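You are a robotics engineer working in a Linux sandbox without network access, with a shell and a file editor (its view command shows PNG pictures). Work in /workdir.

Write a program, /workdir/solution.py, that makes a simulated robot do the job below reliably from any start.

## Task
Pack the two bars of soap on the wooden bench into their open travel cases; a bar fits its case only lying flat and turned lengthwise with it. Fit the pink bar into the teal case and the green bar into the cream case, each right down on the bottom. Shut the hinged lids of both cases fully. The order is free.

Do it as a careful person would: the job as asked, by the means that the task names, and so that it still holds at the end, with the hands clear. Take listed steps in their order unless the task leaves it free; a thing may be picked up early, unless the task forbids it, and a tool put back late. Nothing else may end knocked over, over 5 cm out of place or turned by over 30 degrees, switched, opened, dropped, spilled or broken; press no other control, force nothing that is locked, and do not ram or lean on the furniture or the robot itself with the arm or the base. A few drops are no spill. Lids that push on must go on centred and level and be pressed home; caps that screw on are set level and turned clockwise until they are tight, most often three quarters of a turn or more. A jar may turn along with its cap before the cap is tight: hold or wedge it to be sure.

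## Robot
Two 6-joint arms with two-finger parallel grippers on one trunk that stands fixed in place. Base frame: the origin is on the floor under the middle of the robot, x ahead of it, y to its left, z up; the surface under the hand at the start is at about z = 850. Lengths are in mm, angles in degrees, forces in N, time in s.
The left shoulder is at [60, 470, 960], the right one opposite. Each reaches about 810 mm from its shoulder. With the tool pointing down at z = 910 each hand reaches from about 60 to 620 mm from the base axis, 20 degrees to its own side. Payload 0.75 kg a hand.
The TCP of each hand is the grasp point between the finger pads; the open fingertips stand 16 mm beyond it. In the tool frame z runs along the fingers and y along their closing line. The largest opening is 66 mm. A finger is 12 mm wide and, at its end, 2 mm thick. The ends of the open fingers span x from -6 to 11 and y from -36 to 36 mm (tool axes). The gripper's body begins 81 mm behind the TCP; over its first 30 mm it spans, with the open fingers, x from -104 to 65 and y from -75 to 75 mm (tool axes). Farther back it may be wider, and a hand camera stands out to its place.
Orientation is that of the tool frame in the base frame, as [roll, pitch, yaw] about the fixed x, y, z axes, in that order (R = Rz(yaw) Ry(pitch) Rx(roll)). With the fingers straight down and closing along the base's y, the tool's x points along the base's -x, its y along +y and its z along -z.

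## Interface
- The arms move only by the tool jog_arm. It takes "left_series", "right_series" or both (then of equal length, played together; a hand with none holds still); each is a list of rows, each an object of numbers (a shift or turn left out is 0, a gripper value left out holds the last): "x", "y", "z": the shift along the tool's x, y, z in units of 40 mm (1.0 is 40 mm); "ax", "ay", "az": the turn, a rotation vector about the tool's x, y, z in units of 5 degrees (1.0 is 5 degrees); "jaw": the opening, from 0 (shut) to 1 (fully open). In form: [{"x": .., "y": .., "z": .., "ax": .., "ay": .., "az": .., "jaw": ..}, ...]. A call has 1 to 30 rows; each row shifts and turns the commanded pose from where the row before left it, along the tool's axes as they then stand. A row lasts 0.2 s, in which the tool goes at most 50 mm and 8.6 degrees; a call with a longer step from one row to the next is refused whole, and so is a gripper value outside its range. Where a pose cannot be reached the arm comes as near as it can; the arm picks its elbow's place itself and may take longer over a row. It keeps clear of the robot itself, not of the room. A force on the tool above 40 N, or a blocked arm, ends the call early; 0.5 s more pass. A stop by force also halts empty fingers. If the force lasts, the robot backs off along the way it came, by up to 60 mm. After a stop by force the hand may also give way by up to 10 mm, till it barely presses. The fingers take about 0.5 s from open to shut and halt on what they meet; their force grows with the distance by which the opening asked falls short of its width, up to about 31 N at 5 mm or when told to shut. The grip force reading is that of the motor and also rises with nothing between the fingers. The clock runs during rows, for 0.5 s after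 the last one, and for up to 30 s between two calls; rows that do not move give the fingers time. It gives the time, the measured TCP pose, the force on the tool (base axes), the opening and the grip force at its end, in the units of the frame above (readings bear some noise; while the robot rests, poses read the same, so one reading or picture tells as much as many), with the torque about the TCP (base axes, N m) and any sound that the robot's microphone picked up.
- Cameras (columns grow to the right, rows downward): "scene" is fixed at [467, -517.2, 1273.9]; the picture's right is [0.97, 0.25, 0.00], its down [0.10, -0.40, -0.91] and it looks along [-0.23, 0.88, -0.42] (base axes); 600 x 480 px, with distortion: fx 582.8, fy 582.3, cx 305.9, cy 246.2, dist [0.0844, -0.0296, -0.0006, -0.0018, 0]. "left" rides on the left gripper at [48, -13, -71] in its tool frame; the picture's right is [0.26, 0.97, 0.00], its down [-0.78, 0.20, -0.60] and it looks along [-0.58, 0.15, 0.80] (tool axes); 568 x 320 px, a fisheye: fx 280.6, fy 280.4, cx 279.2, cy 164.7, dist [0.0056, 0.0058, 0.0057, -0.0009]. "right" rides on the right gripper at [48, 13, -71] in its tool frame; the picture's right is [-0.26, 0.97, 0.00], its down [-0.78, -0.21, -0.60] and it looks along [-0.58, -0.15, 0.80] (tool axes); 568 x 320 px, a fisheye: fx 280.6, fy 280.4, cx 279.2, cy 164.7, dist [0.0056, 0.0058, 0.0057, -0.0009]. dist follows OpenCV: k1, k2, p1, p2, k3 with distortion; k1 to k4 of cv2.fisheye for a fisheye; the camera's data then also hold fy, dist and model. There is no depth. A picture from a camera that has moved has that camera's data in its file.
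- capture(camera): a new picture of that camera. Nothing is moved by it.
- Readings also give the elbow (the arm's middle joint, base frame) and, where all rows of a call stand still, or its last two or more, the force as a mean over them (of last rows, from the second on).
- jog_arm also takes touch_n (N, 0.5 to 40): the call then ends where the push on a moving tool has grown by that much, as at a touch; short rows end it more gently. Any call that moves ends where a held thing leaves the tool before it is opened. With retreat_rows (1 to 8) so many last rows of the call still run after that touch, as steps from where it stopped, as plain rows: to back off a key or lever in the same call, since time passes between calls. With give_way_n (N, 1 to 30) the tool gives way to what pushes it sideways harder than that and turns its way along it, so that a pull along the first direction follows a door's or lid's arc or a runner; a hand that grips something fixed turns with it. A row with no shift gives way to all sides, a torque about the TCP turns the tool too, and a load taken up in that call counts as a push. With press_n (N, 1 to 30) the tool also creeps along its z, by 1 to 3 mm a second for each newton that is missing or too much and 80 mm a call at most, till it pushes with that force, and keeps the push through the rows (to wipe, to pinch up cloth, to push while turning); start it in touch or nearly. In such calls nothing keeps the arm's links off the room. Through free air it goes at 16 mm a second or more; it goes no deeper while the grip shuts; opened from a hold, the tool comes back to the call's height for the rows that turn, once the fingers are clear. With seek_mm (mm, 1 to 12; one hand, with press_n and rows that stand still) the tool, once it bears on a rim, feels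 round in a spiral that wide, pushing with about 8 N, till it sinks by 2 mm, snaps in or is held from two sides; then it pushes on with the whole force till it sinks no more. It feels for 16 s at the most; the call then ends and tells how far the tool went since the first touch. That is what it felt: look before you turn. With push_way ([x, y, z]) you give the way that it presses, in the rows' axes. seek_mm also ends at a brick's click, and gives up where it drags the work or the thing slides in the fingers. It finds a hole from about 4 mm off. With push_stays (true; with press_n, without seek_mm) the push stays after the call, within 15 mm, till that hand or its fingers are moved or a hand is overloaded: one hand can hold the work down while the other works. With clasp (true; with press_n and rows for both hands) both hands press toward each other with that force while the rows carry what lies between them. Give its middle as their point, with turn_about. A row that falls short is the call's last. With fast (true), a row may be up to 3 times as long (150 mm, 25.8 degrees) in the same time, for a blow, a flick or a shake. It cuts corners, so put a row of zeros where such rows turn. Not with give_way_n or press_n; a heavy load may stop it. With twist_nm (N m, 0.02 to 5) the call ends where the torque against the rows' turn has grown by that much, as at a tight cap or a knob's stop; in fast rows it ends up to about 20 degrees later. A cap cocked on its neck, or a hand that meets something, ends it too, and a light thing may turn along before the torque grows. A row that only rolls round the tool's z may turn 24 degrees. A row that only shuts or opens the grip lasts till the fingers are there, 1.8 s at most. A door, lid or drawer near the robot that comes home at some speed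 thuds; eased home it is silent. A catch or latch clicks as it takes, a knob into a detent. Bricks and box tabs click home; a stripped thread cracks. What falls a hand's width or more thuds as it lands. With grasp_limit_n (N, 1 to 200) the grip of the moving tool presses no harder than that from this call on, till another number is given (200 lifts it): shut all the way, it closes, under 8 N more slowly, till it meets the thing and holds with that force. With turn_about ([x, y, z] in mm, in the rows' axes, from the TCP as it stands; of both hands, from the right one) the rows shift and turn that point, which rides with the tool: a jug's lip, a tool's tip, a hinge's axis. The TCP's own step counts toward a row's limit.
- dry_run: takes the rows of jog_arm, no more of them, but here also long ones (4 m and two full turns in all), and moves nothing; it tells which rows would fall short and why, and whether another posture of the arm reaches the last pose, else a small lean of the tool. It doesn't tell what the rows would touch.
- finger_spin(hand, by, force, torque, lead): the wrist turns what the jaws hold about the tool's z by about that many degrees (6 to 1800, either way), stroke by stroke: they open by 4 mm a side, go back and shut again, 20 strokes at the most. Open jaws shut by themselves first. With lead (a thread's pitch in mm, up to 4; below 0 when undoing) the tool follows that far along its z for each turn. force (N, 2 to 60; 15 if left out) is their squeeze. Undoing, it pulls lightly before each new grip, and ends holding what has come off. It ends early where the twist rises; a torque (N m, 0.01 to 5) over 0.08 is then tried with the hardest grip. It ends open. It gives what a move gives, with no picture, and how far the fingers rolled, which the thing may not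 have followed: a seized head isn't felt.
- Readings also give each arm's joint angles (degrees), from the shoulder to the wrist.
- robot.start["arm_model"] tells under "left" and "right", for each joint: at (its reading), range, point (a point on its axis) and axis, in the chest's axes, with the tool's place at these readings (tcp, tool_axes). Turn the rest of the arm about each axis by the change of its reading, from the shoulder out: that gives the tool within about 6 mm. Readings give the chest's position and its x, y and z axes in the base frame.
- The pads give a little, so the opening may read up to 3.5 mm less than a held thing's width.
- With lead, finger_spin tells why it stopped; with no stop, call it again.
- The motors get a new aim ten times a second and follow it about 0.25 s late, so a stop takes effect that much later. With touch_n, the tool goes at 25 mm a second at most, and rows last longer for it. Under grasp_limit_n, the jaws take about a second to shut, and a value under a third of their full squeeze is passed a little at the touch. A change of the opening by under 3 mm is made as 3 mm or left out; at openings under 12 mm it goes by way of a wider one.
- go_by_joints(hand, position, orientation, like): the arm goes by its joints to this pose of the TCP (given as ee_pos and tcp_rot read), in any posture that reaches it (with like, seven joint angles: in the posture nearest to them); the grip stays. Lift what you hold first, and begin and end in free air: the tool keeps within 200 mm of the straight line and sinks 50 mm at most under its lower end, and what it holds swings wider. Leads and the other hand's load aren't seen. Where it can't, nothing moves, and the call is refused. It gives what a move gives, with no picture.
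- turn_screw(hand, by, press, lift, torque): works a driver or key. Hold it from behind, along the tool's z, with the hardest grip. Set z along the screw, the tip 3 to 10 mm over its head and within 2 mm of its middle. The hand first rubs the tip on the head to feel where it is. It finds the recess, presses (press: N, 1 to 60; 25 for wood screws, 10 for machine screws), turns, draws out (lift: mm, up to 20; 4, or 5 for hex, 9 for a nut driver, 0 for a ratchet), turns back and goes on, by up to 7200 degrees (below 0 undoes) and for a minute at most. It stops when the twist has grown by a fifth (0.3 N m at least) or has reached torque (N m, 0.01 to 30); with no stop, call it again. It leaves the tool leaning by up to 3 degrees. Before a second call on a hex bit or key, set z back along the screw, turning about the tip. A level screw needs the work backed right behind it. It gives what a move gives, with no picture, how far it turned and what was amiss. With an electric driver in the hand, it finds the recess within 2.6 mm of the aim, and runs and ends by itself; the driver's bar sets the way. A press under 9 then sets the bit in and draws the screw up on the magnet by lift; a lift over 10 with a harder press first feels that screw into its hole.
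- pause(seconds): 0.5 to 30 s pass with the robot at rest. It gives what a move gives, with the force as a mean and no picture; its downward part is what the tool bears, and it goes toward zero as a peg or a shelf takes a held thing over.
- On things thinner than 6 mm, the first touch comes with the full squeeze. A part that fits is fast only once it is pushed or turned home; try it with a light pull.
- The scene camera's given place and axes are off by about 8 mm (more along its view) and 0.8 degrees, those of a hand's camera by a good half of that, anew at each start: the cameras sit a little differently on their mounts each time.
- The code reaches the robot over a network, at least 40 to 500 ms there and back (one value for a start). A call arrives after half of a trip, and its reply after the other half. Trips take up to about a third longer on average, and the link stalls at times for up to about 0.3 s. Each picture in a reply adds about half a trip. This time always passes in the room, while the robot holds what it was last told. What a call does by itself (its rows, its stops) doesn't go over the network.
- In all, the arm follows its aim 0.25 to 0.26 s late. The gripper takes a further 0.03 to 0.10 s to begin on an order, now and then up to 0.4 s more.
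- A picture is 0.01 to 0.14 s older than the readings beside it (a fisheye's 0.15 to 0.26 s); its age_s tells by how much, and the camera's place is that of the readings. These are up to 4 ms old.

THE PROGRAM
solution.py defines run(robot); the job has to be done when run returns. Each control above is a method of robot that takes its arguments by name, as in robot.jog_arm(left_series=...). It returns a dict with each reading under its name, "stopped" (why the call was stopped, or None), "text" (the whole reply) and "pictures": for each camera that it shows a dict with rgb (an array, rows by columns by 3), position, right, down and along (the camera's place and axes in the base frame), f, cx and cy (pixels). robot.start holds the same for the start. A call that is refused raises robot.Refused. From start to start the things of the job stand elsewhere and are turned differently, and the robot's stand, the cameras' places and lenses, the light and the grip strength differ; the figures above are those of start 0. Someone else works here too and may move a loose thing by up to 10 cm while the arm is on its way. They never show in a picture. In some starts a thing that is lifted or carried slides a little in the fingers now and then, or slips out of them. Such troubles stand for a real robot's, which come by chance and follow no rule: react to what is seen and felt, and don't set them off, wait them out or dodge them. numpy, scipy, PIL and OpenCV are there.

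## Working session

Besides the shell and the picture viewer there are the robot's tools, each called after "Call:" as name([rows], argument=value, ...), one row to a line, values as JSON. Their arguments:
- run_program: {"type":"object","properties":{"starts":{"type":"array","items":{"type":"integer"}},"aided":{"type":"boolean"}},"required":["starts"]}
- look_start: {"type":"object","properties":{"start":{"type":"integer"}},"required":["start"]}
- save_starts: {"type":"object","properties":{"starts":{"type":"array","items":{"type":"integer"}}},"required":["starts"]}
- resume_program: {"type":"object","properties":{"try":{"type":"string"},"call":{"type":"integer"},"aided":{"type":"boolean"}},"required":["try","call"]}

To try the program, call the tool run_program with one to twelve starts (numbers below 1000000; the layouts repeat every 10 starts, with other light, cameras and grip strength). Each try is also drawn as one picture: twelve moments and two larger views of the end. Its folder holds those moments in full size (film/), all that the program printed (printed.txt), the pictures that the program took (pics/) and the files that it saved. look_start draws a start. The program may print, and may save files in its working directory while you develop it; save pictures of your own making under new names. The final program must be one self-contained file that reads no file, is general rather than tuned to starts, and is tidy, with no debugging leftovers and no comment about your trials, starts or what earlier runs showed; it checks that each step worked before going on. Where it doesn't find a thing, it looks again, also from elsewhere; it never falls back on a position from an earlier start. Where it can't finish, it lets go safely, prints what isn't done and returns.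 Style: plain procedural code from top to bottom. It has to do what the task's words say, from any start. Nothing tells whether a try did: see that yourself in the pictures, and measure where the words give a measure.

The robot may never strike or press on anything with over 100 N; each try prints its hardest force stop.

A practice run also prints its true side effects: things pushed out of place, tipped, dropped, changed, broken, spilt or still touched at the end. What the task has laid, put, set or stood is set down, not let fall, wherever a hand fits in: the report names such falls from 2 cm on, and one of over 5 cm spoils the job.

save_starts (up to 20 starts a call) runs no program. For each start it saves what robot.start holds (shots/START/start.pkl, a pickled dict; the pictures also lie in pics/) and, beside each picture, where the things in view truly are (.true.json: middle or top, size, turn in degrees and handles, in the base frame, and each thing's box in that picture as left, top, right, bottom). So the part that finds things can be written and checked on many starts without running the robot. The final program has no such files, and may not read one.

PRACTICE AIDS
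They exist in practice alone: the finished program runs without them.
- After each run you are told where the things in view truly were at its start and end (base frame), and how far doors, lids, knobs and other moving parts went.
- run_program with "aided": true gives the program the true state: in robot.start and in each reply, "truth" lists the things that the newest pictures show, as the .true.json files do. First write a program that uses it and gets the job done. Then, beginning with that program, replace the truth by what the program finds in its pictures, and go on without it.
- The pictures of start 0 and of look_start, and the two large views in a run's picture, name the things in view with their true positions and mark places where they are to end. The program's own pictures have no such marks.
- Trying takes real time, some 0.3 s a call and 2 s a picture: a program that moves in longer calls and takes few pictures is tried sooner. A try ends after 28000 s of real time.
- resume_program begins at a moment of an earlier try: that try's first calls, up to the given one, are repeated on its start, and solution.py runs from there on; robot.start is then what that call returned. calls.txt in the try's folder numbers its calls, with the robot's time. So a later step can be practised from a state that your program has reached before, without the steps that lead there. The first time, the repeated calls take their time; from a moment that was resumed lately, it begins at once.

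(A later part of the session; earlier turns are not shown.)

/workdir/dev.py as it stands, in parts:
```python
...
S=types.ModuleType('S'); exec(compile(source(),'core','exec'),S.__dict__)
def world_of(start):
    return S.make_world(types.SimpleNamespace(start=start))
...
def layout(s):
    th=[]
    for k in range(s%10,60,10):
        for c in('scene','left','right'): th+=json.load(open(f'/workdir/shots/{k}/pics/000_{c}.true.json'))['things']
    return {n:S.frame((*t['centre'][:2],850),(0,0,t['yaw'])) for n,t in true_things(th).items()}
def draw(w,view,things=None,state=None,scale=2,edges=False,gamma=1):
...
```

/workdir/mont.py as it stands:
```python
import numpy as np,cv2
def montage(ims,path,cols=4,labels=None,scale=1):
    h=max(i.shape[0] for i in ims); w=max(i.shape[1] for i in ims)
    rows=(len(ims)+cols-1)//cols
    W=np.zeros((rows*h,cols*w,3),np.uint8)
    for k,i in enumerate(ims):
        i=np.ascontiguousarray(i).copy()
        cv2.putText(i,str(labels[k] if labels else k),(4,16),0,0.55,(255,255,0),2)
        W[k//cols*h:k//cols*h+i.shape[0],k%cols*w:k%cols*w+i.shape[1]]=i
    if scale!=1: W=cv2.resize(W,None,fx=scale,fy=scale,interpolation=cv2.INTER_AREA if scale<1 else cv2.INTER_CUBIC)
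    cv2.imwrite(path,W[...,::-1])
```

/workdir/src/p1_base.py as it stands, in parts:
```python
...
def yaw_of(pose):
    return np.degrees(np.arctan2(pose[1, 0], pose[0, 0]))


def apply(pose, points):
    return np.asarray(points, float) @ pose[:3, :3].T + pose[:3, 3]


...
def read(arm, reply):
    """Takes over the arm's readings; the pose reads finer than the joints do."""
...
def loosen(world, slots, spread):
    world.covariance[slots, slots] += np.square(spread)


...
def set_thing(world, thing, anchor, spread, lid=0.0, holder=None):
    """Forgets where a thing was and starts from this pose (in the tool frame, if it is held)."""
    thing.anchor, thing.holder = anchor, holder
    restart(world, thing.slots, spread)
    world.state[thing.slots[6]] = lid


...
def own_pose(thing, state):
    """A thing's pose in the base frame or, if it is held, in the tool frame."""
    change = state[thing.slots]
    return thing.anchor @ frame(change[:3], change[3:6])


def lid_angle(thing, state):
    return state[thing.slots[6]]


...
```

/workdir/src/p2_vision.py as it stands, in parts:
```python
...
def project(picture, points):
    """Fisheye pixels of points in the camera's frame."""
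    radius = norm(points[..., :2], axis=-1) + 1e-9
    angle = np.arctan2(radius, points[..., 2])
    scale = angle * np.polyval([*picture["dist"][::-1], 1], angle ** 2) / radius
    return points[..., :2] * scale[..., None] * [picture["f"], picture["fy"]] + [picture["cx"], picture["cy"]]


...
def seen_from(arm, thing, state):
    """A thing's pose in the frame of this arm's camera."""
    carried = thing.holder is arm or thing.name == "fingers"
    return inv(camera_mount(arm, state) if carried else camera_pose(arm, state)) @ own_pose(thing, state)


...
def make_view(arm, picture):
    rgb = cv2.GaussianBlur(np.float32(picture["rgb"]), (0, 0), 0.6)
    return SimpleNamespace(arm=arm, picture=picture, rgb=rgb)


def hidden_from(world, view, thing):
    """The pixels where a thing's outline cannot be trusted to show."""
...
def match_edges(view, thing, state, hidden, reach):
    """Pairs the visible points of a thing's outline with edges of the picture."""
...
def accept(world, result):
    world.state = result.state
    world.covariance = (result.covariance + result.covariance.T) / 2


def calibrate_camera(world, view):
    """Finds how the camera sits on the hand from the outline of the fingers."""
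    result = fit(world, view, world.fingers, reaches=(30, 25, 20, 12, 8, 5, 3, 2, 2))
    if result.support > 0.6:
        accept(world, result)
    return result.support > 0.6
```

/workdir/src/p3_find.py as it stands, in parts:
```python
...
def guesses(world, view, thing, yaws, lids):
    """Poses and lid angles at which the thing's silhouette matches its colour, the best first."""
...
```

```bash
cd /workdir && cat > t3.py <<'E'
from dev import *
# colours of the distractors
D={}
for s in range(60):
    st=pickle.load(open(f'shots/{s}/start.pkl','rb'))
    for h in('left','right'):
        rgb=cv2.GaussianBlur(np.float32(st['pictures'][h]['rgb']),(0,0),1); lg=np.log(rgb+4)
        r,g,b=np.moveaxis(rgb+4,-1,0); wood=(r>g)&(g>1.1*b)&(r<1.6*g)&(g>40)
        lg=lg-np.median(lg[wood],0); f=np.stack([lg[...,0]-lg[...,1],lg[...,1]-lg[...,2],lg[...,1]],-1)
        for t in json.load(open(f'shots/{s}/pics/000_{h}.true.json'))['things']:
            if 'box' in t and t['name'] in('sponge','tablet dish'):
                l,tp,rr,bt=t['box']; c=f[tp:bt,l:rr].reshape(-1,3)
                m=(c[:,0]<-.35)&(c[:,2]>-1.3) if t['name']=='sponge' else (c[:,0]+c[:,1]<-.15)&(c[:,2]>-.3)
                if m.sum()>100: D.setdefault(t['name'],[]).append(np.median(c[m],0))
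for n,a in D.items(): print(n,len(a),np.percentile(a,[3,50,97],axis=0).T)
ims=[]
for run in ('004_start2','004_start6'):
    log=pickle.load(open(f'runs/{run}/log.pkl','rb')); w=world_of(log[0][3]); L=layout(int(run[-1]))
    for arm in w.arms: S.calibrate_camera(w,S.make_view(arm,log[0][3]['pictures'][arm.hand]))
    for k,(h,T,r,c) in enumerate(log):
        if T is None: continue
        arm=w.arms[h=='right']; S.read(arm,r); v=S.make_view(arm,c['pictures'][h]); i=(k-1)%35
        S.loosen(w,arm.slots[:6],[.03,.03,.03,.1,.1,.1])
        n=S.PAIRS[h=='right'][i<22]; t=w.things[n]
        if t.anchor is None:
            best=None
            for sc,pose,lid in S.guesses(w,v,t,range(0,360 if t.is_case else 180,10),[125*t.is_case]):
                S.set_thing(w,t,pose,[40,40,0,0,0,20,2*t.is_case],lid); res=S.fit(w,v,t)
                if best is None or res.support>best[0].support: best=(res,pose)
            t.anchor=best[1]; res=best[0]; pre=0
        else:
            e=S.match_edges(v,t,w.state,S.hidden_from(w,v,t),12); pre=np.nanmedian(abs(e.offsets))
            res=S.fit(w,v,t,reaches=(20,14,8,6,4,3,2) if i<4 or i==23 else (8,6,4,3,2))
        if res.support>.5: S.accept(w,res)
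        print('%.1f/%.2f/%.1f'%(pre,res.support,res.surprise),end=' ')
        if i in(21,29):
            P=S.own_pose(t,w.state); print('\n ->',n,(P-L[n])[:3,3],'%.1f'%((S.yaw_of(P)-S.yaw_of(L[n])+90)%180-90),'lid %.1f'%S.lid_angle(t,w.state),w.state[arm.slots])
        if i in(5,9,13) : 
            im=draw(w,v,[t],edges=True,scale=3); c0=np.int32(S.project(v.picture,S.apply(S.seen_from(arm,t,w.state),[0,15,30]))*3)
            x=np.clip(c0[0]-260,0,1704-520);y=np.clip(c0[1]-240,0,960-480); ims.append(im[y:y+480,x:x+520])
montage(ims,'pics/m.png',3)
E
python3 t3.py
```

```text
tablet dish 71 [[-0.49 -0.14 -0.11]
 [-0.31 -0.24 -0.21]
 [-0.1   0.09  0.26]]
sponge 26 [[-0.59 -0.53 -0.46]
 [-0.04  0.02  0.07]
 [-0.45 -0.37 -0.3 ]]
0.0/0.86/1.6 4.0/0.80/2.5 1.0/0.75/1.8 1.1/0.87/1.7 1.7/0.88/2.0 1.0/0.82/1.6 0.4/0.86/1.3 0.9/0.86/1.3 0.5/0.83/1.1 0.4/0.80/0.9 0.4/0.88/0.9 0.6/0.87/1.2 0.4/0.87/1.1 0.4/0.81/1.1 0.5/0.84/0.8 0.6/0.89/1.1 0.6/0.81/1.2 0.5/0.81/1.1 0.3/0.81/0.7 0.7/0.83/1.3 1.3/0.89/1.8 0.7/0.82/1.6 
 -> cream case [-11.42   5.96   0.  ] 1.0 lid 123.9 [-0.05 -0.22 -0.08  1.55  2.46 -5.94  0.04 -0.   -2.45  3.46 -3.09  4.24 -0.12 -0.17 -0.24]
0.0/1.00/0.9 0.7/1.00/1.2 0.6/1.00/1.3 1.9/1.00/2.4 0.3/1.00/0.8 0.6/1.00/0.8 0.2/1.00/0.5 0.3/1.00/0.5 
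 -> green bar [-11.26   4.09   0.  ] 0.6 lid 0.0 [ 0.04 -0.26 -0.14  1.27  2.7  -5.93  0.04 -0.   -1.89  3.47 -3.08  4.23 -0.12 -0.18 -0.25]
0.0/0.79/1.9 1.7/0.72/2.9 3.6/0.81/2.3 1.3/0.84/2.3 1.6/0.69/2.4 1.3/0.78/2.4 0.8/0.78/1.8 0.7/0.75/1.4 1.5/0.84/2.8 1.2/0.86/2.3 0.7/0.81/1.6 1.0/0.82/2.1 0.8/0.80/1.4 0.9/0.69/0.9 0.8/0.81/1.4 1.0/0.74/1.3 0.7/0.83/0.9 1.1/0.75/1.2 1.0/0.76/1.3 1.0/0.81/1.6 1.1/0.75/1.5 0.5/0.66/0.8 
 -> teal case [2.37 7.75 0.  ] 1.4 lid 124.0 [-0.17  0.07  0.92 -2.7  -0.04  3.38 -0.   -0.03  5.1  -1.17  1.15 -1.76  0.05  0.35 -0.13]
0.0/0.66/0.8 0.5/0.66/1.3 0.7/1.00/1.3 0.2/0.81/0.5 0.4/0.71/0.8 0.5/0.67/1.0 0.2/0.82/0.4 0.5/0.65/1.2 
 -> pink bar [-2.28  7.18  0.  ] 1.3 lid 0.0 [-0.21  0.01  1.01 -2.65 -0.17  3.33  0.   -0.04  4.39 -1.19  1.19 -1.78  0.04  0.37 -0.12]
0.0/0.83/1.6 1.2/0.89/1.7 0.7/0.80/1.6 1.2/0.77/1.8 0.4/0.81/1.2 0.5/0.81/1.5 0.5/0.82/1.4 0.4/0.81/1.1 0.6/0.80/1.3 0.6/0.80/1.5 0.6/0.80/1.3 0.5/0.83/1.2 0.5/0.87/1.1 0.5/0.80/1.6 0.4/0.85/0.9 0.5/0.83/1.0 0.7/0.88/1.1 0.4/0.85/1.1 0.4/0.81/1.1 0.4/0.91/0.5 0.5/0.79/1.3 0.4/0.85/0.6 
 -> cream case [-2.78 -4.93  0.  ] -0.9 lid 124.9 [ 0.07 -0.34  0.47 -1.54  1.09 -0.43  0.    0.03 -0.7  -1.72  1.15  3.49 -0.61 -0.27 -0.04]
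0.0/1.00/0.7 0.5/1.00/1.0 0.4/1.00/0.7 0.3/1.00/0.6 0.4/1.00/0.8 0.3/1.00/0.6 0.3/1.00/0.6 0.2/1.00/0.4 
 -> green bar [-2.92 -3.97  0.  ] -0.7 lid 0.0 [ 0.05 -0.18  0.36 -1.43  1.06 -0.46 -0.    0.03  0.68 -1.72  1.19  3.47 -0.61 -0.27 -0.04]
0.0/0.80/1.3 3.9/0.84/2.0 0.7/0.87/0.6 1.4/0.76/1.1 1.1/0.78/1.3 0.9/0.81/1.5 0.8/0.83/0.9 0.9/0.74/0.9 0.9/0.79/0.6 0.7/0.76/0.7 1.8/0.74/2.8 1.4/0.74/1.4 1.2/0.74/1.6 1.3/0.77/1.5 2.9/0.87/3.6 1.4/0.78/1.9 1.1/0.77/1.3 1.0/0.73/1.1 1.2/0.85/1.6 0.7/0.76/1.2 1.3/0.79/1.5 0.9/0.79/1.4 
 -> teal case [2.47 7.21 0.  ] 0.6 lid 124.6 [ 0.07  0.62  0.04 -2.91  0.99 -2.53 -0.01 -0.03  5.55  0.4  -0.62 -5.4   0.    0.24  0.04]
0.0/1.00/1.4 1.1/1.00/1.8 0.4/1.00/0.7 0.2/1.00/0.6 0.7/1.00/1.6 0.4/1.00/1.2 0.2/1.00/0.5 0.2/1.00/0.2 
 -> pink bar [-1.56  5.85  0.  ] 1.3 lid 0.0 [ 0.07  0.33  0.2  -2.97  0.97 -2.69 -0.01 -0.03  2.67  0.31 -0.55 -5.53  0.01  0.25  0.04]
```

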